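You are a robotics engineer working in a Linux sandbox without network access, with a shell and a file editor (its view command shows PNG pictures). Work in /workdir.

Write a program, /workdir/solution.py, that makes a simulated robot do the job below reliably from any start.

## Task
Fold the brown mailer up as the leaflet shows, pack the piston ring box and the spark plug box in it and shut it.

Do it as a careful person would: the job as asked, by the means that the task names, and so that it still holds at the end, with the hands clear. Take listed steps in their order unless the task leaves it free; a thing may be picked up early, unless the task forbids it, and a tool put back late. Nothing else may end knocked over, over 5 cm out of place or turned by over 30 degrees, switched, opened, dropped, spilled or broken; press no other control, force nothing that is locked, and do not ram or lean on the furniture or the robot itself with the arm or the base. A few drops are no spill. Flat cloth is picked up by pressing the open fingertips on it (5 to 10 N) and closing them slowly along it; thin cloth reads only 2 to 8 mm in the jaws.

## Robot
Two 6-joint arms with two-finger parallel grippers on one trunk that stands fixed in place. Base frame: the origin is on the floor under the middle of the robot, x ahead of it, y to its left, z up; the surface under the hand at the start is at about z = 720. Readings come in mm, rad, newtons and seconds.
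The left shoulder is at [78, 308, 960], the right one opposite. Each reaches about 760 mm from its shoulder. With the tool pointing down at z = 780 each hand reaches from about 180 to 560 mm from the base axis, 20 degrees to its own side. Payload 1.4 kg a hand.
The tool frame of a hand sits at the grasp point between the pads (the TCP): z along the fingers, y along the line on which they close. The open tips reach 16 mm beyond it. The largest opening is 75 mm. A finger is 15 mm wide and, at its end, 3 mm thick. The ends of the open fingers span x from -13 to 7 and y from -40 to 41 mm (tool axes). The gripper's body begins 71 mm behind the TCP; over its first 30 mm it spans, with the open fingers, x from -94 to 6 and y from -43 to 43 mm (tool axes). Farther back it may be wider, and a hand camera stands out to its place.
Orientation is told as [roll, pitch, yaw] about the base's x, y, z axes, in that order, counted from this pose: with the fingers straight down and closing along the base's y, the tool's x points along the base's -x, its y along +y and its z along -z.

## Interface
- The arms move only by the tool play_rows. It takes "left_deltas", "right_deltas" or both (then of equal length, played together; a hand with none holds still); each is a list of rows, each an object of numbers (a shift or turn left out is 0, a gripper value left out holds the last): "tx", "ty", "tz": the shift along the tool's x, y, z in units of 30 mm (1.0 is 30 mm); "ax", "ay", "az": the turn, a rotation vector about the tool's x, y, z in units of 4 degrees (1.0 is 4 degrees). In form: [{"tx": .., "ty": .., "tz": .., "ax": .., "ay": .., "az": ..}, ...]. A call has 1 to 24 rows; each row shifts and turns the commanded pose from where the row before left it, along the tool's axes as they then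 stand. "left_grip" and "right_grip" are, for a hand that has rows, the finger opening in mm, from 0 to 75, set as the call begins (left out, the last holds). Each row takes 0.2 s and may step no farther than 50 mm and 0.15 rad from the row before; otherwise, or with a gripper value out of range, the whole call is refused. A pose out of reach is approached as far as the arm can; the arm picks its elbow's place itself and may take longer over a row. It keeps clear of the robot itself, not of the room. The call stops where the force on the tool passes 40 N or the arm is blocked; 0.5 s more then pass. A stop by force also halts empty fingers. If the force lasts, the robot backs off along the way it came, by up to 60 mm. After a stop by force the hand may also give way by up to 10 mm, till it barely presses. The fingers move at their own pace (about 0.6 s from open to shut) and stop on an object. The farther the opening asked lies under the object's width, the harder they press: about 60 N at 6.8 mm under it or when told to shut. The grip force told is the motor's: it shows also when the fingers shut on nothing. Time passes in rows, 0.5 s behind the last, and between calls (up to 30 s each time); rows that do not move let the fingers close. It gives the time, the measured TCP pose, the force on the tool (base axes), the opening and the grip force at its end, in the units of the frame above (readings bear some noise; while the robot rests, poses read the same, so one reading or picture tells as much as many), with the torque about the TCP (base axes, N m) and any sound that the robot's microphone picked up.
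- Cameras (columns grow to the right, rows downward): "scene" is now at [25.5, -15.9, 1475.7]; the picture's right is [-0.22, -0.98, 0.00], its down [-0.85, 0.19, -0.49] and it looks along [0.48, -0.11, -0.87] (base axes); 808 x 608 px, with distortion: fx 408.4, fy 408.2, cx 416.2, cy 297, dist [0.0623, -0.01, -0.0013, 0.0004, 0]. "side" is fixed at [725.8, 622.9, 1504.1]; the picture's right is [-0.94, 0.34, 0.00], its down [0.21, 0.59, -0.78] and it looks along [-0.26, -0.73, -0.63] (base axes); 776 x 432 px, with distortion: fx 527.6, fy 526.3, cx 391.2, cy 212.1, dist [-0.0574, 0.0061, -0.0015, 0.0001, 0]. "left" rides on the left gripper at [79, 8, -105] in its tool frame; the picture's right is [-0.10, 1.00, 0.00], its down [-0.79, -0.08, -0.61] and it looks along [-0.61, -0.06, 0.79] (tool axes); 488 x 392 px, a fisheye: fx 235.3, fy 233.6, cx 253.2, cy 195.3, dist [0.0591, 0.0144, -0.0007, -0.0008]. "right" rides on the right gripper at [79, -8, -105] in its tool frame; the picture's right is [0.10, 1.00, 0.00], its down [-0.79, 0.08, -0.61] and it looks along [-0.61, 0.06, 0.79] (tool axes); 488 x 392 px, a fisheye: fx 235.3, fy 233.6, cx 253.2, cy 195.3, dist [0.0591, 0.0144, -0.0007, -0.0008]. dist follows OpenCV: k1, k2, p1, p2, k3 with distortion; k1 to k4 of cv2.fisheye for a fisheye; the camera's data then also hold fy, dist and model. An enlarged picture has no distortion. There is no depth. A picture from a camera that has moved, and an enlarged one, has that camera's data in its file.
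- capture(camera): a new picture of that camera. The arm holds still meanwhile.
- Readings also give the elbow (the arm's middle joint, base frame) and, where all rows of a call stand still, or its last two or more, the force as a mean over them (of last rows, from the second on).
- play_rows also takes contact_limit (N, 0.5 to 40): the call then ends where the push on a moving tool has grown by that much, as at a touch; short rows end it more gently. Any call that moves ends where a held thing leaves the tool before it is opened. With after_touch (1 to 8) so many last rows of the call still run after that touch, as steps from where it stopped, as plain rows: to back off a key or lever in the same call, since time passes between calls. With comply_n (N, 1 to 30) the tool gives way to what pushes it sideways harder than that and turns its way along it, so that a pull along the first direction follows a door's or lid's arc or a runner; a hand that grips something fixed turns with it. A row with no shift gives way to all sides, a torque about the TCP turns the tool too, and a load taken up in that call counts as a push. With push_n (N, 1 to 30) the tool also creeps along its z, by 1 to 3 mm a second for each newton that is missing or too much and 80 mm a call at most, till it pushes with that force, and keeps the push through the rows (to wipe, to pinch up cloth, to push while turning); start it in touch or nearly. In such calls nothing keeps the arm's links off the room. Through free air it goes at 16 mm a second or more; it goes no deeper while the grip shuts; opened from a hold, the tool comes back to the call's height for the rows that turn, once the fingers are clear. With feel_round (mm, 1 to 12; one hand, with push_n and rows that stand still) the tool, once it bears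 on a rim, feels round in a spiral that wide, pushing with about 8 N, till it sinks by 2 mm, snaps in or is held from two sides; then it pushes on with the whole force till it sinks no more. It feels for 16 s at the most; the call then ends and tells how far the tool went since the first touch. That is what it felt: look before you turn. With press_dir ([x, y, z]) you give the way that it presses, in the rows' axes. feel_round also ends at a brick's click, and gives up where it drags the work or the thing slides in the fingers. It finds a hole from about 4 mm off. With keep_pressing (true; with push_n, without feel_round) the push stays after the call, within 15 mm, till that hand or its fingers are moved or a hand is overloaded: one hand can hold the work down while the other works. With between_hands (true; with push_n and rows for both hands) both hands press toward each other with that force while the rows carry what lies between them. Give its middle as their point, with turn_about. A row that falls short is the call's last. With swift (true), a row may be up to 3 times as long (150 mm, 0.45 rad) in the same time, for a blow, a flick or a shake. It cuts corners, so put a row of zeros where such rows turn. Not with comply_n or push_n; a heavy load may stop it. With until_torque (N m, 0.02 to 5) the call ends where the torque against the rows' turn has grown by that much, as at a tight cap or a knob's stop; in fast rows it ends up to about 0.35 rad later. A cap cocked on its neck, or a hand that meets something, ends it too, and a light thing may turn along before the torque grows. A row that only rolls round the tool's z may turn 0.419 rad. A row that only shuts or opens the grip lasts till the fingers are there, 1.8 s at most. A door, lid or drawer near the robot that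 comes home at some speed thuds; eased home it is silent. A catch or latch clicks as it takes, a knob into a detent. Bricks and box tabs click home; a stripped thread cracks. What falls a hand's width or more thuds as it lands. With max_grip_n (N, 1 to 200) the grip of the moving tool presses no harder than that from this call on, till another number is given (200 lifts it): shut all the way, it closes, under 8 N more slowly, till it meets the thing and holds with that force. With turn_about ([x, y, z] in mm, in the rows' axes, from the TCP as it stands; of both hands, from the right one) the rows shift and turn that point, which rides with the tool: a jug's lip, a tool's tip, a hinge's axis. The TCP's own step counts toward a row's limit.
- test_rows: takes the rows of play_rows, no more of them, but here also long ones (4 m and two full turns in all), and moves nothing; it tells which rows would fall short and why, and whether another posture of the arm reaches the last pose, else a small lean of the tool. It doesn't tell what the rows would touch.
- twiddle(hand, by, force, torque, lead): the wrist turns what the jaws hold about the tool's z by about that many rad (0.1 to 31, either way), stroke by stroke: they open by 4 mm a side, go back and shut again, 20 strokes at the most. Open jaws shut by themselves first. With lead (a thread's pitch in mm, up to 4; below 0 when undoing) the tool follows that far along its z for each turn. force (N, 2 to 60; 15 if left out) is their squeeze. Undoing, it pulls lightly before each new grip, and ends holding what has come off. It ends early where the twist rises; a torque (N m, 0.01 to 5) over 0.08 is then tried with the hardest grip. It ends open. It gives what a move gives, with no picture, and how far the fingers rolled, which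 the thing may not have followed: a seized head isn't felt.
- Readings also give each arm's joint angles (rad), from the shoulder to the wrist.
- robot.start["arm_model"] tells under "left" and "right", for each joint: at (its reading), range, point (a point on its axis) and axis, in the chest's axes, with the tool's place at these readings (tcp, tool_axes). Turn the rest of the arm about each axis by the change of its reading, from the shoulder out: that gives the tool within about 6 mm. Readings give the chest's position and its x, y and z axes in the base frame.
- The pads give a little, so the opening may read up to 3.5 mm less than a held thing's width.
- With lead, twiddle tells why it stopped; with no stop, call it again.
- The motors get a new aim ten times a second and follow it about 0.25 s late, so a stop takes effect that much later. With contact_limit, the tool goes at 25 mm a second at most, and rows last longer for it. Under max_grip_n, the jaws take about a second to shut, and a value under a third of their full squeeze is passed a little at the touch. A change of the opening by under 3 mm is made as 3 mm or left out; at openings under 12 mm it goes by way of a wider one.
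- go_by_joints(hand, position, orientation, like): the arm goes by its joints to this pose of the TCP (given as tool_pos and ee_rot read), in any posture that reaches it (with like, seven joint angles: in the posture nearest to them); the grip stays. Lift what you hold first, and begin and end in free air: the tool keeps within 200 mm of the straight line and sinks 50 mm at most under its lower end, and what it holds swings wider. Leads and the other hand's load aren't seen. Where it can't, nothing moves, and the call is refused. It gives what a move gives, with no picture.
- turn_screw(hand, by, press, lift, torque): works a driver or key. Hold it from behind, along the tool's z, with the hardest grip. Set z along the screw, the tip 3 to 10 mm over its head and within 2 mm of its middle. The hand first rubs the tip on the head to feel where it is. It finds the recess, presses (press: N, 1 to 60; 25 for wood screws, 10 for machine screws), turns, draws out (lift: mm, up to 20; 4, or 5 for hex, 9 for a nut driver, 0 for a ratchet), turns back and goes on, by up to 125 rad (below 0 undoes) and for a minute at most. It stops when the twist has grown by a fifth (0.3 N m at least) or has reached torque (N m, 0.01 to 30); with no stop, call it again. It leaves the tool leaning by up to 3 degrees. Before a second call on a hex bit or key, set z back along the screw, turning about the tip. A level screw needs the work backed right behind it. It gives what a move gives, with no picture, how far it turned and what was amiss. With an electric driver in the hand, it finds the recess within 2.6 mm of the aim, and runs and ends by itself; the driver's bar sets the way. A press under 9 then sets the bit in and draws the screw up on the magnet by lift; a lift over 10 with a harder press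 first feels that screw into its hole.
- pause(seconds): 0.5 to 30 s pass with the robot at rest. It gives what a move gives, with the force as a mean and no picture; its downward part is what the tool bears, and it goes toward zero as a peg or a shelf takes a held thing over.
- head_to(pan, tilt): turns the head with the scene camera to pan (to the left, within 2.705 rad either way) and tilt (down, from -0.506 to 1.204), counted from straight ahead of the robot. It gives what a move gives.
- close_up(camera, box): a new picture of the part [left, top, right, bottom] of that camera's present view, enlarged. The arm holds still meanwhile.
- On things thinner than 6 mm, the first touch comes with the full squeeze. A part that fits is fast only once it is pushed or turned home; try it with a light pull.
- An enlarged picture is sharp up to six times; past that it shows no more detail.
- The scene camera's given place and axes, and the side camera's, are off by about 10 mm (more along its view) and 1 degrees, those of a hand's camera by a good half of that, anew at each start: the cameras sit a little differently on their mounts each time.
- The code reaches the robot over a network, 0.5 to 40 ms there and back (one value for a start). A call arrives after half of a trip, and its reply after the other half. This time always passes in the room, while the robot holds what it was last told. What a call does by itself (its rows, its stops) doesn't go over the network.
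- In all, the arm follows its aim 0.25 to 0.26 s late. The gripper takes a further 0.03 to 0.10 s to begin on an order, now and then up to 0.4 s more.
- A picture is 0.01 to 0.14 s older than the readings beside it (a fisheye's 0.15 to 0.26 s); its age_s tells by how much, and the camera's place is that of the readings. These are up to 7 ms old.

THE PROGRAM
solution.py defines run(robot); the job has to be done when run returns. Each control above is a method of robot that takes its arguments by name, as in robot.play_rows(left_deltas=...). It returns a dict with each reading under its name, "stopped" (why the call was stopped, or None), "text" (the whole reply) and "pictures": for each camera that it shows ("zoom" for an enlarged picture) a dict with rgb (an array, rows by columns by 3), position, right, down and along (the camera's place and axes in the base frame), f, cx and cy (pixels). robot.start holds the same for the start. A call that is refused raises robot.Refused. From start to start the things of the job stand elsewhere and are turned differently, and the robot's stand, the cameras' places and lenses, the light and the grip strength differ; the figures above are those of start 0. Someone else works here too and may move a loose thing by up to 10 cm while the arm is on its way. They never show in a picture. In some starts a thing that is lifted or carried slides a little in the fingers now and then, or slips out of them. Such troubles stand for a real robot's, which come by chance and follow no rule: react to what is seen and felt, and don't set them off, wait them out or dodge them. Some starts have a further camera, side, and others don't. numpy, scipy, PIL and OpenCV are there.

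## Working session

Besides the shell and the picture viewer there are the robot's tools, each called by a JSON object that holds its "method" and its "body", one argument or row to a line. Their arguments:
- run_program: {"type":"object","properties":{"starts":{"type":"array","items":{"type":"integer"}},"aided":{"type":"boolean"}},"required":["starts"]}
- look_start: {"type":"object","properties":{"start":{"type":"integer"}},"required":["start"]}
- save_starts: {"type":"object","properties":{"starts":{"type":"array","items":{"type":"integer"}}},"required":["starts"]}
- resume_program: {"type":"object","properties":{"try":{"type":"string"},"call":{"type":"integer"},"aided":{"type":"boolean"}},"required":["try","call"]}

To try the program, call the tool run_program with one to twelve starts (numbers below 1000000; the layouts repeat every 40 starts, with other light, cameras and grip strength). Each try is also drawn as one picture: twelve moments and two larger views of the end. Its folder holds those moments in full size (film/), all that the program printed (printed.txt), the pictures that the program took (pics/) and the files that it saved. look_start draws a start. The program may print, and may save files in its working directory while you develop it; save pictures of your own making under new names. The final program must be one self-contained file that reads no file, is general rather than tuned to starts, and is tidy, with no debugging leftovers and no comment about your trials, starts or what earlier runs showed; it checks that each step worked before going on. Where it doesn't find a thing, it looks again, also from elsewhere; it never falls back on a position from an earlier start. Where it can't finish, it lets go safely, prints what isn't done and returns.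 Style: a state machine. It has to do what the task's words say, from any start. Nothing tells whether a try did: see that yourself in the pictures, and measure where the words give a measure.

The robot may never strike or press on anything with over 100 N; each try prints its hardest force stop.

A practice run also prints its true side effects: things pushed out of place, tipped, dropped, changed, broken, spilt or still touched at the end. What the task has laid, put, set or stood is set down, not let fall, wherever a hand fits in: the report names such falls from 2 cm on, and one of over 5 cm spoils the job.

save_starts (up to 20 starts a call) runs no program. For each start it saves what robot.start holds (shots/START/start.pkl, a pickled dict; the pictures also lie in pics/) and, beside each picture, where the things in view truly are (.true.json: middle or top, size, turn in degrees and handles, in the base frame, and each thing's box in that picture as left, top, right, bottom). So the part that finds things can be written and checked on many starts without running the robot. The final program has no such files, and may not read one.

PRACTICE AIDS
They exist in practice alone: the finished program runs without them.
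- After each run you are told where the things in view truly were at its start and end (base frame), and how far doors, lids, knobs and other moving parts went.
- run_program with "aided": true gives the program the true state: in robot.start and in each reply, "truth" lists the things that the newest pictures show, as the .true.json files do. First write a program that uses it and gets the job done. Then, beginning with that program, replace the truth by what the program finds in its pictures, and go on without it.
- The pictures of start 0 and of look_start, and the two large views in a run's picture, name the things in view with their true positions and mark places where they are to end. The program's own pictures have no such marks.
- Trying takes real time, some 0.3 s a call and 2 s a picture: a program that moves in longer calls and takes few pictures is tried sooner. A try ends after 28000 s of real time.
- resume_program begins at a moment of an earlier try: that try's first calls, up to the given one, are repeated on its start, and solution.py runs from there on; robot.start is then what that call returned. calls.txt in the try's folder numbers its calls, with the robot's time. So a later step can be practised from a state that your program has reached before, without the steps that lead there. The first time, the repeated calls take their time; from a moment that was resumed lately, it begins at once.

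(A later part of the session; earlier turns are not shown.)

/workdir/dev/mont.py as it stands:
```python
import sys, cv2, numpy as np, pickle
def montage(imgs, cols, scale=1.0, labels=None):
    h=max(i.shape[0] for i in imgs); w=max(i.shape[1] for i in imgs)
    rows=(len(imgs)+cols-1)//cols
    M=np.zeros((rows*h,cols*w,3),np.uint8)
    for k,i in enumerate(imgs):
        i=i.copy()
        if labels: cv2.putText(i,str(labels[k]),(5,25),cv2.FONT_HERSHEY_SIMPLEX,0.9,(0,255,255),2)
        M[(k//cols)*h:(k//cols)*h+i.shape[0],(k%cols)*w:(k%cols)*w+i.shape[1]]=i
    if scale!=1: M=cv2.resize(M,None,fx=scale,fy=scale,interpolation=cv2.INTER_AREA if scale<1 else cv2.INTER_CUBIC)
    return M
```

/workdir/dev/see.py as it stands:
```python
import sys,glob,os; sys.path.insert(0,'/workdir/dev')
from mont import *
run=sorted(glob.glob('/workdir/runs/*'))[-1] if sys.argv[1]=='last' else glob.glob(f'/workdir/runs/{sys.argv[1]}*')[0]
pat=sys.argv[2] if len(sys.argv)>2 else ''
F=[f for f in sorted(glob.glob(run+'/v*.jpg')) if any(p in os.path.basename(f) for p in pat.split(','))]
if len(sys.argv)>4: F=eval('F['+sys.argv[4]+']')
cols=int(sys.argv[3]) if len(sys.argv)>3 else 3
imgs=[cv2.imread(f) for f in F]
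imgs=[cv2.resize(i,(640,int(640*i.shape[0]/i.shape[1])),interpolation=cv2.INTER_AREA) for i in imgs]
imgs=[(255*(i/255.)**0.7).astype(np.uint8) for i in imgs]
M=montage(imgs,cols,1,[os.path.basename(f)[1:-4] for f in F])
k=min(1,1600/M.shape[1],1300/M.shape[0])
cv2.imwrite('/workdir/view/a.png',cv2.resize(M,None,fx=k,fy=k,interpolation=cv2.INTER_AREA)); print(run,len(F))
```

{"method": "resume_program", "body": {
  "try": "048_start5",
  "call": 153,
  "aided": true
}}

```text
start 5: the program ran to its end; ended at 513 s after 84 calls; force stops 0; side effects: spares mailer left inner is still touched; picture: runs/049_start5/film.png
truly, at the start (base frame, mm): brown mailer middle [341.0, -71.0, 721.0], turned -121.0 degrees; piston ring box middle [530.0, 145.0, 728.0], turned -90.0 degrees; brown mailer inside top [344.0, -73.0, 723.0], turned -121.0 degrees; spark plug box middle [362.0, 154.0, 730.0], turned 167.0 degrees; brown mailer right back ear middle [353.0, -201.0, 721.0], turned to 0.0 degrees (shut 90.0, open 0.0); brown mailer right lid wing middle [426.0, -236.0, 721.0], turned to 0.0 degrees (shut 90.0, open 0.0); brown mailer back wall middle [409.0, -113.0, 721.0], turned to -0.0 degrees (shut 90.0, open 0.0); brown mailer lid middle [476.0, -154.0, 721.0], turned to -0.0 degrees (shut 90.0, open 0.0); brown mailer right outer wall middle [280.0, -170.0, 721.0], turned to -0.0 degrees (shut 90.0, open 0.0); brown mailer right wall top middle [263.0, -198.0, 721.0], turned to -0.0 degrees (shut 90.0, open 0.0); brown mailer right inner wall middle [247.0, -225.0, 721.0], turned to -0.0 degrees (shut 90.0, open 0.0); brown mailer tuck flap middle [540.0, -193.0, 721.0], turned to -0.0 degrees (shut 90.0, open 0.0); lapping stick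 middle [350.0, -370.0, 729.0], turned -127.0 degrees; brown mailer left inner wall middle [435.0, 83.0, 721.0], turned to -0.0 degrees (shut 90.0, open 0.0); brown mailer left lid wing middle [526.0, -72.0, 721.0], turned to 0.0 degrees (shut 90.0, open 0.0); brown mailer left back ear middle [462.0, -23.0, 721.0], turned to 0.0 degrees (shut 90.0, open 0.0)
truly, at the end (base frame, mm): brown mailer middle [395.0, 23.0, 722.0], turned -91.0 degrees; piston ring box middle [573.0, 386.0, 728.0], turned 9.0 degrees; brown mailer inside top [399.0, 23.0, 723.0], turned -91.0 degrees; spark plug box middle [625.0, 284.0, 730.0], turned 177.0 degrees; brown mailer left inner wall middle [397.0, 203.0, 721.0], turned to 0.2 degrees (shut 90.0, open 0.0); brown mailer left wall top middle [397.0, 171.0, 721.0], turned to -0.2 degrees (shut 90.0, open 0.0); brown mailer left outer wall middle [397.0, 139.0, 722.0], turned to -0.0 degrees (shut 90.0, open 0.0); brown mailer right back ear middle [439.0, -62.0, 757.0], turned to 84.7 degrees (shut 90.0, open 0.0); brown mailer right front ear middle [354.0, -62.0, 755.0], turned to 82.9 degrees (shut 90.0, open 0.0); brown mailer right outer wall middle [393.0, -92.0, 722.0], turned to 0.0 degrees (shut 90.0, open 0.0); brown mailer right wall top middle [393.0, -125.0, 722.0], turned to -0.2 degrees (shut 90.0, open 0.0); brown mailer right inner wall middle [392.0, -157.0, 722.0], turned to 0.2 degrees (shut 90.0, open 0.0); brown mailer right lid wing middle [497.0, -74.0, 815.0], turned to 0.0 degrees (shut 90.0, open 0.0); brown mailer left front ear middle [357.0, 108.0, 755.0], turned to 83.9 degrees (shut 90.0, open 0.0); brown mailer left back ear middle [442.0, 106.0, 757.0], turned to 86.4 degrees (shut 90.0, open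 0.0); brown mailer back wall middle [460.0, 22.0, 747.0], turned to 59.9 degrees (shut 90.0, open 0.0)
truly, parts that move: brown mailer right back ear turns from 90 (shut) to 0 (open) degrees: 0 at the start, -0.9 to 142.1 on the way, 84.7 at the end; brown mailer right lid wing turns from 90 (shut) to 0 (open) degrees: 0 at the start, 0 to 0 on the way, 0 at the end; brown mailer back wall turns from 90 (shut) to 0 (open) degrees: -0 at the start, -0 to 117.6 on the way, 59.9 at the end; brown mailer lid turns from 90 (shut) to 0 (open) degrees: -0 at the start, -0 to 9.9 on the way, 0.9 at the end; brown mailer right outer wall turns from 90 (shut) to 0 (open) degrees: -0 at the start, -0 to 1.2 on the way, 0 at the end; brown mailer right wall top turns from 90 (shut) to 0 (open) degrees: -0 at the start, -0.2 to 0.3 on the way, -0.2 at the end; brown mailer right inner wall turns from 90 (shut) to 0 (open) degrees: -0 at the start, -0 to 0.4 on the way, 0.2 at the end; brown mailer tuck flap turns from 90 (shut) to 0 (open) degrees: -0 at the start, -0 to 0.3 on the way, 0.2 at the end
== [153] front_wall
   [159] pin r goal [35.  26.   2.8] miss [-0.6  0.6 -1.7] F [ 2.5 -1.7 23.4] gap 0.0
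   [163] pushed l goal [-54.  -25.5  34.7] miss [-7.9 21.7  0.9] F [-0.9 -9.   5.8] gap 0.0
[164] peek pushed box 393,22,2 -91 t1 | F=110 B=76 lfe=18 lbe=10 lo=-5 lt=4
[167] LOOK 0.87 box 394,23,0 -91 t0 | F=64 B=76 lfe=14[20]
   [171] pushed l goal [-54.  -25.5  34.7] miss [-3.1  0.8 -0. ] F [-0.1 -4.3  2.8] gap 0.0
[172] peek pushed box 395,23,0 -91 t0 | F=130 B=76 lbe=10
[175] LOOK 0.82 box 395,23,0 -91 t0 | F=77 B=76 lfe=8[18]
== [175] left_ears
   [182] pin r goal [180.   -0.    2.8] miss [ 1.2 -1.7  0.4] F [-0.7  0.1 20.2] gap 40.0
   [187] pushed l goal [-58.9 -30.3  34.8] miss [0.8 2.4 1.4] F [-0.8 -0.8  1.8] gap 0.0
[188] peek pushed box 395,23,1 -91 t0 | F=72 B=76 lfe=141 lbe=10
[191] LOOK 0.80 box 395,23,1 -91 t0 | F=71 lfe=84 lbe=10
   [195] pushed l goal [-57.9  31.9  34.8] miss [-0.2 -2.4 -1.1] F [-1.7 -2.3  0.8] gap 0.0
[196] peek pushed box 395,23,0 -91 t0 | B=63 lfe=84 lbe=138
[199] LOOK 0.86 box 395,23,1 -91 t0 | F=71 lfe=84 lbe=83
   [203] pushed l goal [-57.4  39.7  37.6] miss [-2.1 -0.9 -0. ] F [-2.2 -2.8  0.6] gap 0.0
[204] peek pushed box 395,23,0 -91 t0 | B=62 lfe=84 lbe=144
[207] LOOK 0.88 box 395,23,1 -91 t0 | B=62 lfe=84 lbe=86
== [207] right_ears
   [213] pin l goal [-180.     0.     2.8] miss [ 0.2 -5.  -3.7] F [-0.9 -0.2 24.2] gap 40.0
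   [217] pushed r goal [ 58.8 -33.8  36.6] miss [-3.9  3.9  2.9] F [ 2.5 -0.8  1.4] gap 0.0
[218] peek pushed box 395,23,1 -91 t0 | F=71 B=62 lfe=84 lbe=86 rfe=139
[221] LOOK 0.89 box 395,23,1 -91 t0 | F=70 lfe=84 lbe=86 rfe=83
   [225] pushed r goal [57.3 41.6 38. ] miss [-2.2  0.8  2.6] F [ 2.  -1.6  1.2] gap 0.0
[226] peek pushed box 395,23,1 -91 t0 | B=59 lfe=84 lbe=86 rfe=83 rbe=137
[229] LOOK 0.91 box 395,23,1 -91 t0 | B=59 lfe=84 lbe=86 rfe=83 rbe=82
   [233] pushed r goal [57.2 43.6 38.3] miss [0.2 1.3 1.5] F [ 1.5 -1.9  0.1] gap 0.0
[234] peek pushed box 395,23,1 -91 t0 | B=60 lfe=84 lbe=86 rfe=83 rbe=141
[237] LOOK 0.90 box 395,23,1 -91 t0 | B=60 lfe=84 lbe=86 rfe=83 rbe=85
```

```bash
cd /workdir; cat runs/046*/printed.txt | cut -c1-170; python3 dev/see.py 049 164,172,204,237 2
```

```text
== [136] exp
[138] LOOK back box 383,22,0 -103 t0 | B=54 lbe=13
[141] LOOK free box 383,22,0 -103 t0 | B=51 lbe=16
[145] SIGHT r corr [-2.5 -7.5  1. ] inl 149 / 222
   [147] pin r goal [170.    0.    2.8] miss [-0.7 -1.4 -2.2] F [-0.1 -0.5 25.4] gap 74.8
[149] SIGHT l corr [2.3 1.7 3.2] inl 100 / 110
[151] LOOK entered box 383,21,1 -103 t0 | B=51 lbe=16
[153] LOOK at90 box 383,21,2 -103 t1 | B=84 lid=6 lbe=16 rw=-12
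   [153]  l goal [-52.   54.5 173.4] miss [-1.7 -1.2  4.9] F [ 0.4  0.7 -1.1] gap 0.0
[155] LOOK at105 box 383,21,2 -103 t0 | B=97 lid=8 lbe=16 rw=-31
   [155]  l goal [-52.    9.8 168.6] miss [ 2.7 -1.7  6. ] F [-1.8  2.8 -1.2] gap 0.0
[157] LOOK at120 box 383,21,2 -103 t1 | B=112 lid=8 lbe=16 lo=-5 rw=-13
   [157]  l goal [-52.  -32.  152.4] miss [ 0.  -0.1  2.2] F [-0.5  3.1  0.9] gap 0.0
[159] LOOK at135 box 383,21,1 -103 t0 | B=124 lid=10 lbe=3 lo=-5 rw=-28
   [159]  l goal [-52.  -68.3 125.9] miss [-0.2 -3.9 -0.7] F [0.3 2.3 0.3] gap 0.0
[161] LOOK at155 box 383,21,1 -103 t0 | B=124 lid=24 lbe=3 rbe=-3 rw=-12
   [161]  l goal [ -52.  -103.7   77.7] miss [-0.  -4.5  0.4] F [-0.5  0.2  1.7] gap 0.0
[163] LOOK at180 box 383,21,1 -103 t0 | B=124 lid=58 tf=-14 lbe=3 rbe=-8 rw=-12
   [163]  l goal [ -52.  -121.5    6. ] miss [-0.2 -7.8 -7.9] F [-2.1  1.6 11.8] gap 0.0
[168] LOOK rest box 383,21,0 -103 t0 | B=104 lid=33 rw=-10
/workdir/runs/049_start5 4
```

View /workdir/view/a.png

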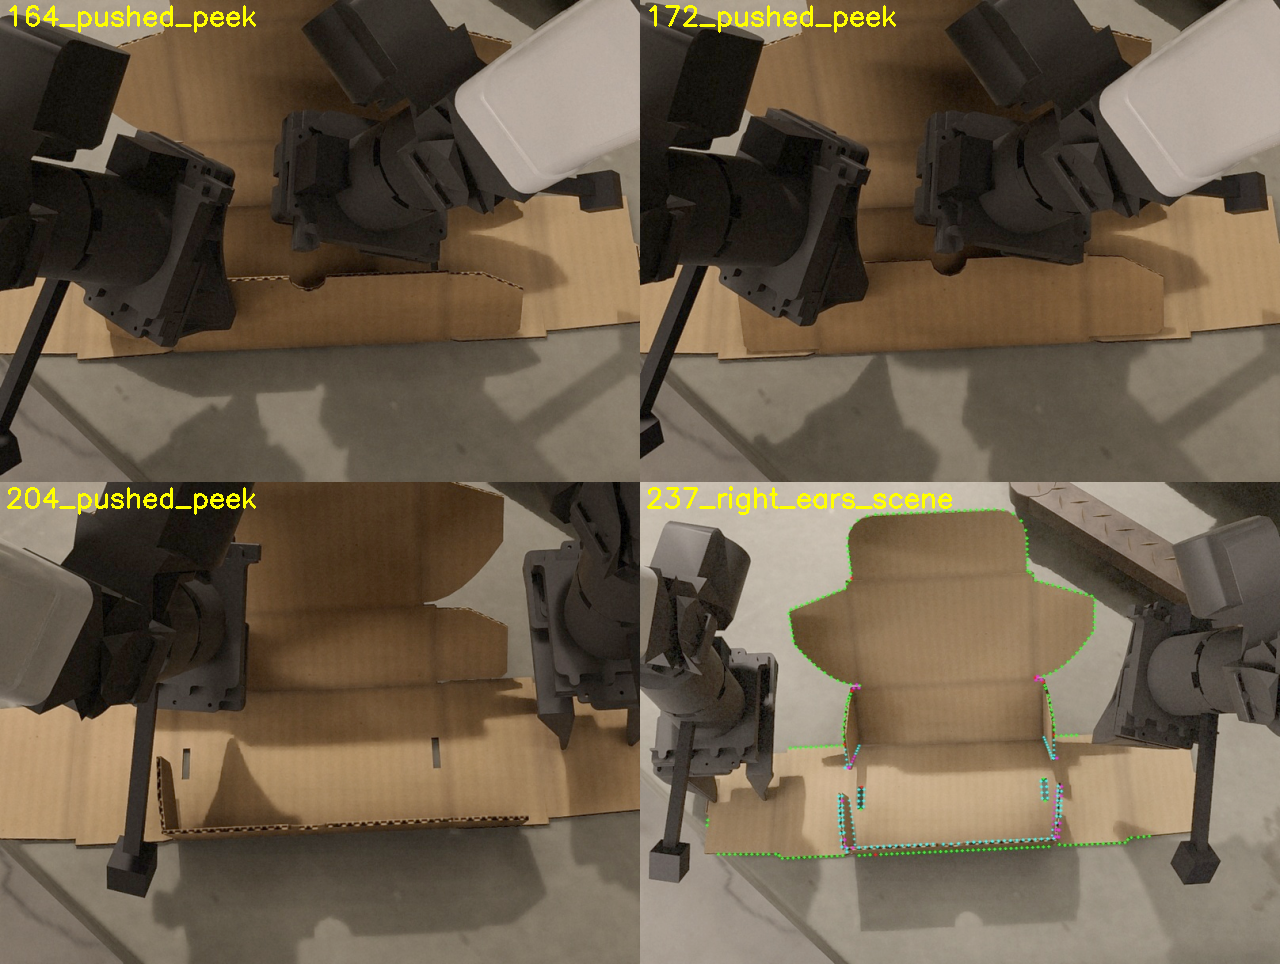

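```bash
cd /workdir && ls && wc -l src/*.py dev/*.py
```

```text
dev
pics
runs
shots
solution.py
src
start0
view
   300 src/p1_arm.py
   146 src/p2_mailer.py
   476 src/p3_sight.py
   286 src/p4_motion.py
   375 src/p5_job.py
     5 dev/addstate.py
    53 dev/base.py
    10 dev/build.py
    39 dev/cal.py
    19 dev/cal2.py
    31 dev/cal3.py
    55 dev/chk.py
    40 dev/dry.py
     5 dev/dry2.py
    20 dev/exp.py
    17 dev/fing.py
    22 dev/geo.py
    16 dev/kin.py
   122 dev/lab.py
    10 dev/ld.py
   105 dev/model.py
    11 dev/mont.py
    55 dev/mount.py
    44 dev/opt.py
    13 dev/rect.py
    13 dev/see.py
    23 dev/selfcol.py
    37 dev/selffit.py
    33 dev/seq.py
  1583 dev/sol.py
    18 dev/stiff.py
    13 dev/tops.py
    16 dev/vis.py
   103 dev/wrap.py
  4114 total
```

```bash
cd /workdir && cat src/p1_arm.py src/p2_mailer.py
```

```text
"""Folds the brown mailer, packs the two small boxes in it and shuts it.

Lengths are in mm and forces in N. The mailer's own frame has its origin under the middle of its
floor, X to its right, Y toward its lid and Z up; hinge angles are in degrees, 0 when flat.
"""
import time
from dataclasses import dataclass, field, replace
from itertools import product

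import cv2
import numpy as np
from scipy.spatial.transform import Rotation

# ------------------------------------------------------------------ geometry

X, Y, Z = np.eye(3)
BENCH = 720.0


def vec(*values):
    return np.array(values, float)


def unit(vector):
    return vector / (np.linalg.norm(vector, axis=-1, keepdims=True) + 1e-12)


def turn(vector):
    """The rotation matrix of a rotation vector."""
    return cv2.Rodrigues(np.asarray(vector, float))[0]


def turn_vector(axes):
    return Rotation.from_matrix(axes).as_rotvec()


def about(axis, degrees):
    return turn(axis * np.radians(degrees))


def heading(degrees):
    return vec(np.cos(np.radians(degrees)), np.sin(np.radians(degrees)), 0)


def bearing(vector):
    return np.degrees(np.arctan2(vector[1], vector[0]))


def wrapped(degrees, period=360):
    return (degrees + period / 2) % period - period / 2


def steps(first, last, step):
    return np.linspace(first, last, int(np.ceil(abs(last - first) / step)) + 1)


def lean(toward, tilt, camera):
    """Tool axes: fingers down, the camera on the bearing `camera`, then the tips tilted to `toward`."""
    return about(heading(toward - 90), tilt) @ about(Z, camera) @ np.diag([1.0, -1, -1])


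# ------------------------------------------------------------------ arms

SIDES = {"left": 1, "right": -1}
LOW = vec(-2.583, -1.536, 0.26, -1.536, 0.035, -2.059)
HIGH = vec(3.019, 2.059, 3.054, 1.536, 3.107, 2.059)
UPPER_ARM, FOREARM, FOREARM_KINK = 264.0, np.hypot(245, 60), np.arctan2(60, 245)
FLANGE_TO_TCP = vec(166.3, 0, -44)
FLANGE_TO_TOOL = np.array([[0, 0, 1.0], [0, 1, 0], [-1, 0, 0]])
POINTING_DOWN = np.diag([-1.0, 1, -1])
GAINS = vec(80, 80, 80, 10, 10, 10)                          # N m / rad
FLEX = np.radians([0.11, 0.06, 0.11, 0.4, 0.5, 0.5])         # rad / N m, behind the encoders
SAG = np.radians([0, 0.11, 0.33, 0.55, 0.5, 0.5])            # the same under the arm's own weight
BACKLASH = np.radians([0.2, 0.22, 0.23, 0.22, 0.12, 0.6])
PLAY = BACKLASH + np.radians([0.2, 0.75, 0.6, 0.45, 0.35, 0.4])   # backlash and friction together
TIP = vec(0, 0, 15.5)


def arm_base(name):
    return vec(60, 300 * SIDES[name], 960)


def links(name, q):
    """The TCP, the tool's axes, and a point and the axis of each joint."""
    mirror = -SIDES[name]
    base = arm_base(name)
    swivel = turn(Z * mirror * q[0])
    shoulder = base + swivel @ vec(20, 0, 0)
    elbow = shoulder + swivel @ turn(Y * q[1]) @ vec(0, 0, UPPER_ARM)
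    fore = swivel @ turn(Y * (q[1] + q[2] - np.pi / 2))
    knuckle = elbow + fore @ vec(245, 0, 60)
    pitched = fore @ turn(Y * q[3])
    wrist = knuckle + pitched @ vec(74, 0, 0)
    yawed = pitched @ turn(Z * -mirror * (q[4] - np.pi / 2))
    flange = yawed @ turn(X * mirror * q[5])
    across = swivel[:, 1]
    return (wrist + flange @ FLANGE_TO_TCP, flange @ FLANGE_TO_TOOL,
            np.array([base, shoulder, elbow, knuckle, wrist, wrist]),
            np.array([Z * mirror, across, across, across, -mirror * pitched[:, 2], mirror * yawed[:, 0]]))


def solve(name, tcp, axes):
    """The joint angles for a tool pose, and how far inside the arm's limits they are (rad)."""
    mirror = -SIDES[name]
    flange = axes @ FLANGE_TO_TOOL.T
    wrist = tcp - flange @ FLANGE_TO_TCP - arm_base(name)
    azimuth = np.arctan2(wrist[1], wrist[0])
    swivel = turn(Z * azimuth)
    along = swivel.T @ flange[:, 0]
    sideways, pitch = np.arcsin(np.clip(along[1], -1, 1)), np.arctan2(-along[2], along[0])
    pitched = swivel @ turn(Y * pitch)
    knuckle = swivel.T @ (wrist - 74 * pitched[:, 0]) - vec(20, 0, 0)
    span = np.hypot(knuckle[0], knuckle[2])
    bend = np.arccos(np.clip((span ** 2 - UPPER_ARM ** 2 - FOREARM ** 2) / (2 * UPPER_ARM * FOREARM), -1, 1))
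    shoulder = (np.arctan2(knuckle[0], knuckle[2])
                - np.arctan2(FOREARM * np.sin(bend), UPPER_ARM + FOREARM * np.cos(bend)))
    elbow = bend + FOREARM_KINK
    roll = (pitched @ turn(Z * sideways)).T @ flange
    q = vec(mirror * azimuth, shoulder, elbow, pitch - (shoulder + elbow - np.pi / 2),
            np.pi / 2 - mirror * sideways, mirror * np.arctan2(roll[2, 1], roll[1, 1]))
    return q, min((q - LOW).min(), (HIGH - q).min(), (UPPER_ARM + FOREARM - 4 - span) / 150)


def tool_pose(reply, name):
    axes = Rotation.from_euler("xyz", reply[name + "_ee_rot"]).as_matrix() @ POINTING_DOWN
    return np.array(reply[name + "_tool_pos"], float), axes


@dataclass
class Spot:
    """Where the point `tip` of a tool is to be, how the tool is turned, and the force it exerts there."""
    point: np.ndarray
    axes: np.ndarray
    force: np.ndarray = field(default_factory=lambda: np.zeros(3))
    tip: np.ndarray = field(default_factory=lambda: TIP)

    @property
    def tcp(self):
        return self.point - self.axes @ self.tip

    def shifted(self, by):
        return replace(self, point=self.point + by, force=np.zeros(3))


class OutOfReach(Exception):
    pass


class Arm:
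    """Turns true poses of the fingers into commands for soft joints with friction and wrong zeros."""

    def __init__(self, name, reply):
        self.name = name
        self.offset = np.zeros(6)
        self.lead = np.zeros(6)
        self.read(reply)
        self.start_over()

    def read(self, reply):
        self.reading = tool_pose(reply, self.name)
        self.motors = solve(self.name, *self.reading)[0]
        self.gap = reply[self.name + "_finger_gap"]

    def start_over(self):
        """Goes on from where the arm stands, as after a stop."""
        self.sent = self.reading
        self.lead = np.zeros(6)
        self.load = np.zeros(6)
        self.wanted = self.joints()
        self.goal = self.spot()

    def bending(self, q, load):
        """What the true joint angles have beyond the motors' readings."""
        tcp, axes, points, directions = links(self.name, q)
        middles = np.vstack([(points[1:4] + points[2:5]) / 2, points[4], tcp + axes @ vec(-38, 0, -110)])
        weights = 9.81e-3 * vec(1.3, 1.0, 0.45, 0.4, 0.75)
        levers = np.cross(directions[:, None], middles[None] - points[:, None])[..., 2]
        gravity = -(np.triu(levers, -1) * weights).sum(1)
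        return self.offset + SAG * gravity - FLEX * load - BACKLASH * np.clip(self.lead / PLAY, -1, 1)

    def joints(self):
        return self.motors + self.bending(self.motors, self.load)

    def spot(self, tip=TIP):
        tcp, axes = links(self.name, self.joints())[:2]
        return Spot(tcp + axes @ tip, axes, tip=tip)

    def joints_for(self, spot):
        return solve(self.name, spot.tcp, spot.axes)[0]

    def margin(self, spot):
        """How far inside their limits the motors are at a spot."""
        q, margin = solve(self.name, spot.tcp, spot.axes)
        q = q - self.offset
        return min(margin, (q - LOW).min(), (HIGH - q).min())

    def command(self):
        friction = self.lead - BACKLASH * np.clip(self.lead / PLAY, -1, 1)
        q = self.wanted - self.bending(self.wanted, self.load) + friction + self.load / GAINS
        return links(self.name, np.clip(q, LOW + 0.02, HIGH - 0.02))[:2]

    def step_to(self, spot):
        q, margin = solve(self.name, spot.tcp, spot.axes)
        if margin < -0.1 or spot.point[2] < BENCH - 3:
            raise OutOfReach(f"the {self.name} hand cannot reach {spot.point.round()}")
        points, directions = links(self.name, q)[2:]
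        self.lead = np.clip(self.lead + 8 * (q - self.wanted), -PLAY, PLAY)
        self.load = np.cross(directions, (spot.point - points) / 1000) @ spot.force
        self.wanted, self.goal = q, spot
        return self.command()

    def follow(self, spots, pace):
        """Commands for straight lines through the spots, `pace` mm a row."""
        commands = []
        for spot in spots:
            old = self.goal
            start = old.tcp + old.axes @ spot.tip
            twist = turn_vector(old.axes.T @ spot.axes)
            rows = int(np.ceil(max(1, np.linalg.norm(spot.point - start) / pace, np.linalg.norm(twist) / 0.12,
                                   np.linalg.norm(spot.force - old.force) / (1 + pace / 5))))
            for share in np.arange(1, rows + 1) / rows:
                commands.append(self.step_to(Spot(
                    start + (spot.point - start) * share, old.axes @ turn(twist * share),
                    old.force + (spot.force - old.force) * share, spot.tip)))
        return commands

    def swing(self, path):
        """Commands for a path of joint angles through free air."""
        poses = [links(self.name, q)[:2] for q in path]
        return [self.step_to(Spot(tcp + axes @ TIP, axes)) for tcp, axes in poses]

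    def miss(self):
        return self.goal.point - self.spot(self.goal.tip).point

    def nudge(self):
        """A command that makes up for what the joints still lack of the last spot."""
        lack = self.wanted - self.joints()
        way = np.sign(lack)
        lead = way * np.maximum(PLAY, way * (self.lead + lack))
        self.lead = np.where(abs(lack) > np.radians(0.12), np.clip(lead, -4 * PLAY, 4 * PLAY), self.lead)
        return [self.command()]

    def rows(self, commands):
        """The rows of play_rows for the commands; one that is too long is cut up."""
        rows = []
        for tcp, axes in commands:
            (start, old), twist = self.sent, turn_vector(self.sent[1].T @ axes)
            pieces = int(max(np.linalg.norm(tcp - start) / 48, np.linalg.norm(twist) / 0.145)) + 1
            for piece in range(pieces):
                shift = (old @ turn(twist * piece / pieces)).T @ (tcp - start) / pieces
                values = [*shift / 30, *np.degrees(twist / pieces) / 4]
                rows.append(dict(zip(("tx", "ty", "tz", "ax", "ay", "az"), map(float, values))))
            self.sent = tcp, axes
        return rows


def arm_balls(name, q, gap):
    """Balls (x, y, z, radius) that fill the hand and the forearm, the fingers' first."""
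    tcp, axes, points, directions = links(name, q)
    hand = [(x, side * (gap / 2 + max(0, (10 - z) * 0.16)), z, radius) for side in (1, -1) for x, z, radius in
            ((0, 10, 5), (-3, -2, 8), (-14, -14, 9), (-2, -18, 8), (-8, -36, 14), (-32, -36, 14),
             (-8, -58, 16), (-40, -58, 16), (-76, -60, 16))]
    hand += [(x, y, -82, 19) for x in (-10, -44, -78) for y in (-28, 0, 28)]
    hand += [(-44, 0, z, 31) for z in (-110, -135, -160, -185)]
    hand += [(x, SIDES[name] * x / 10, -120, 8) for x in (5, 25, 45, 62)] + [(80, 8 * SIDES[name], -118, 18)]
    hand = np.array(hand, float)
    hand[:, :3] = hand[:, :3] @ axes.T + tcp
    forearm = [(*(points[3] + (points[2] - points[3]) * share + 15 * Z), 42) for share in np.linspace(0.15, 1, 7)]
    motor = directions[4] * SIDES[name]
    wrist = [(*(points[4] + 72 * motor), 31), (*(points[4] + 68 * motor + 0.28 * (points[3] - points[4])), 31),
             (*(points[4] + 10 * motor), 32), (*(0.8 * points[3] + 0.2 * points[4] + 7 * motor), 46)]
    return np.vstack([hand, wrist, forearm])


def finger_ridges():
    """Points along the four edges of the shut fingers."""
    heights = np.arange(15.5, -54, -1.5)
    back = np.interp(-heights, [-15.5, 30, 53], [-6, -45, -92])
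    half = np.interp(-heights, [-15.5, 12, 53], [2.3, 7, 24])
    return np.vstack([np.c_[x, side * half, heights] for x in (back, np.full_like(back, 6)) for side in (1, -1)])


FINGER_RIDGES = finger_ridges()


def standing(point, axes):
    """A hand whose fingertips stand on a level surface at a point."""
    return Spot(point, axes, tip=TIP - np.clip(8 * axes[2], -1, 1) * (6, 2.3, 0))


def gap_to_trunk(balls):
    outside = np.maximum(abs(balls[:, :3] - vec(20, 0, 840)) - vec(108, 400, 22), 0)
    return (np.linalg.norm(outside, axis=1) - balls[:, 3]).min() - 40


def gap_between(balls, others):
    distances = np.linalg.norm(balls[:, None, :3] - others[None, :, :3], axis=2)
    return (distances - balls[:, None, 3] - others[None, :, 3]).min()


# ------------------------------------------------------------------ the mailer

CARD = 2.8
HALF_WIDTH, HALF_DEPTH, HEIGHT = 85.7, 50.5, 58.8
EAR_HINGE, EAR_LENGTH = 82.4, 46.0
LID_LENGTH, LID_HALF_WIDTH, WING_LENGTH, TUCK_LENGTH = 97.7, 74.4, 49.8, 53.6
OUTER_WALL, WALL_TOP, INNER_WALL = 59.0, 6.9, 56.2
LEFT, RIGHT = -1, 1


@dataclass
class Panel:
    """A piece of the flat blank with the hinge that joins it to its parent."""
    parent: str
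    pivot: np.ndarray
    axis: np.ndarray
    outline: np.ndarray


def sided(side, name):
    return ("right " if side == RIGHT else "left ") + name


def make_panels():
    def symmetric(half):
        return np.array(half + [(-x, y) for x, y in half[::-1]])

    ear = np.array([(82.4, 53.8), (124.5, 53.8), (128.4, 57.7), (128.4, 91.3), (104, 106.2), (82.4, 107.4)])
    wing = np.array([(74.4, 112.1), (85, 114.2), (95, 119.3), (105, 128), (115, 140), (124.2, 153.8),
                     (124.2, 183.6), (74.4, 201)])
    outer = np.array([(85.7, -50.5), (90, -52), (144.7, -52), (144.7, 52), (90, 52), (85.7, 50.5)])
    top = np.array([(144.7, -47.8), (151.6, -47.8), (151.6, 47.8), (144.7, 47.8)])
    inner = np.array([(151.6, -47.8), (207.8, -44.8), (207.8, 44.8), (151.6, 47.8)])
    panels = {
        "floor": Panel(None, 0 * X, X, symmetric([(85.7, -50.5), (85.7, 50.5)])),
        "front wall": Panel("floor", -50.5 * Y, -X, symmetric(
            [(3.3, -99), (8.5, -102.8), (11, -109.4), (82.4, -109.4), (82.4, -50.5)])),
        "back wall": Panel("floor", 50.5 * Y, X, symmetric([(82.4, 50.5), (82.4, 109.3)])),
        "lid": Panel("back wall", 109.3 * Y, X, symmetric([(74.4, 109.3), (74.4, 207)])),
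        "tuck flap": Panel("lid", 207 * Y, X, symmetric(
            [(69.9, 207), (69.9, 238.6), (68.1, 247.1), (63.4, 254.1), (56.3, 258.9), (48, 260.6)]))}
    for side in (LEFT, RIGHT):
        for name, parent, hinge, outline in (
                ("front ear", "front wall", 82.4, ear * (1, -1)), ("back ear", "back wall", 82.4, ear),
                ("outer wall", "floor", 85.7, outer), ("wall top", sided(side, "outer wall"), 144.7, top),
                ("inner wall", sided(side, "wall top"), 151.6, inner), ("lid wing", "lid", 74.4, wing)):
            panels[sided(side, name)] = Panel(parent, side * hinge * X, -side * Y, outline * (side, 1))
    return panels


PANELS = make_panels()
NAMES = list(PANELS)
FLOOR_CORNERS = np.c_[PANELS["floor"].outline, np.zeros(4)]


def inside(outline, points):
    a, b = outline, np.roll(outline, -1, 0)
    x, y = points[:, :1], points[:, 1:2]
    crossing = a[:, 0] + (y - a[:, 1]) * (b[:, 0] - a[:, 0]) / (b[:, 1] - a[:, 1] + 1e-12)
    return (((a[:, 1] > y) != (b[:, 1] > y)) & (x < crossing)).sum(1) % 2 == 1


def distance_to(outline, points):
    """Distance in the plane from points to a polygon, 0 inside it."""
    edges = np.roll(outline, -1, 0) - outline
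    offsets = points[:, None, :2] - outline
    shares = np.clip((offsets * edges).sum(2) / (edges ** 2).sum(1), 0, 1)
    return np.linalg.norm(offsets - shares[..., None] * edges, axis=2).min(1) * ~inside(outline, points)


def panel_frames(angles):
    """For each panel the rotation and shift from the flat blank's mid-plane to the mailer's frame."""
    frames = {"floor": (np.eye(3), Z * CARD / 2)}
    for name, panel in PANELS.items():
        if panel.parent:
            fold = about(panel.axis, angles.get(name, 0))
            axes, shift = frames[panel.parent]
            frames[name] = axes @ fold, axes @ (panel.pivot - fold @ panel.pivot) + shift
    return frames


def on_panel(name, angles, x, y, z=0):
    """Where a point of the flat blank gets to, and its panel's axes."""
    axes, shift = panel_frames(angles)[name]
    return axes @ vec(x, y, z) + shift, axes


def against(name, angles, point, axes, force=0.0, off=0.0):
    """Shut fingers that push on the outer face of a panel, their tip behind a point of it and never lower."""
    place, panel = on_panel(name, angles, *point)
    normal = panel[:, 2]
    back = unit(-normal + Z * max(0, normal[2]))
    ridges, way = (FINGER_RIDGES - TIP) @ axes.T @ panel + CARD / 2 * Z, back @ panel
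    depths = -ridges[:, 2] / way[2]
    depth = depths[inside(PANELS[name].outline, (ridges + depths[:, None] * way)[:, :2] + point)].max(initial=CARD / 2)
    push = normal - 0.5 * min(0, axes[:, 2] @ normal) * axes[:, 2]
    return Spot(place + (depth + off) * back, axes, force * push / (push @ normal))


@dataclass
class Mailer:
    centre: np.ndarray
    yaw: float
    angles: dict = field(default_factory=lambda: dict.fromkeys(NAMES[1:], 0.0))

    @property
    def axes(self):
        return about(Z, self.yaw)

    def to_base(self, points):
        return points @ self.axes.T + self.centre

    def from_base(self, points):
        return (points - self.centre) @ self.axes

    def placed(self, spot):
        axes = self.axes
        return Spot(self.to_base(spot.point), axes @ spot.axes, axes @ spot.force, spot.tip)

    def gaps_to(self, balls):
        """For each panel how far it is from the nearest of the balls."""
        points, gaps = self.from_base(balls[:, :3]), {}
        for name, (axes, shift) in panel_frames(self.angles).items():
            flat = (points - shift) @ axes
            gaps[name] = (np.hypot(distance_to(PANELS[name].outline, flat), flat[:, 2]) - balls[:, 3]).min() - CARD / 2
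        return gaps


@dataclass
class Parcel:
    """One of the two boxes to be packed; its yaw is the bearing of its length."""
    name: str
    size: np.ndarray
    green: bool
    centre: np.ndarray = None
    yaw: float = 0.0
    held: bool = False
    packed: bool = False

    def gap_to(self, balls):
        if self.centre is None:
            return np.inf
        outside = np.maximum(abs((balls[:, :3] - self.centre) @ about(Z, self.yaw)) - self.size / 2, 0)
        return (np.linalg.norm(outside, axis=1) - balls[:, 3]).min()
```

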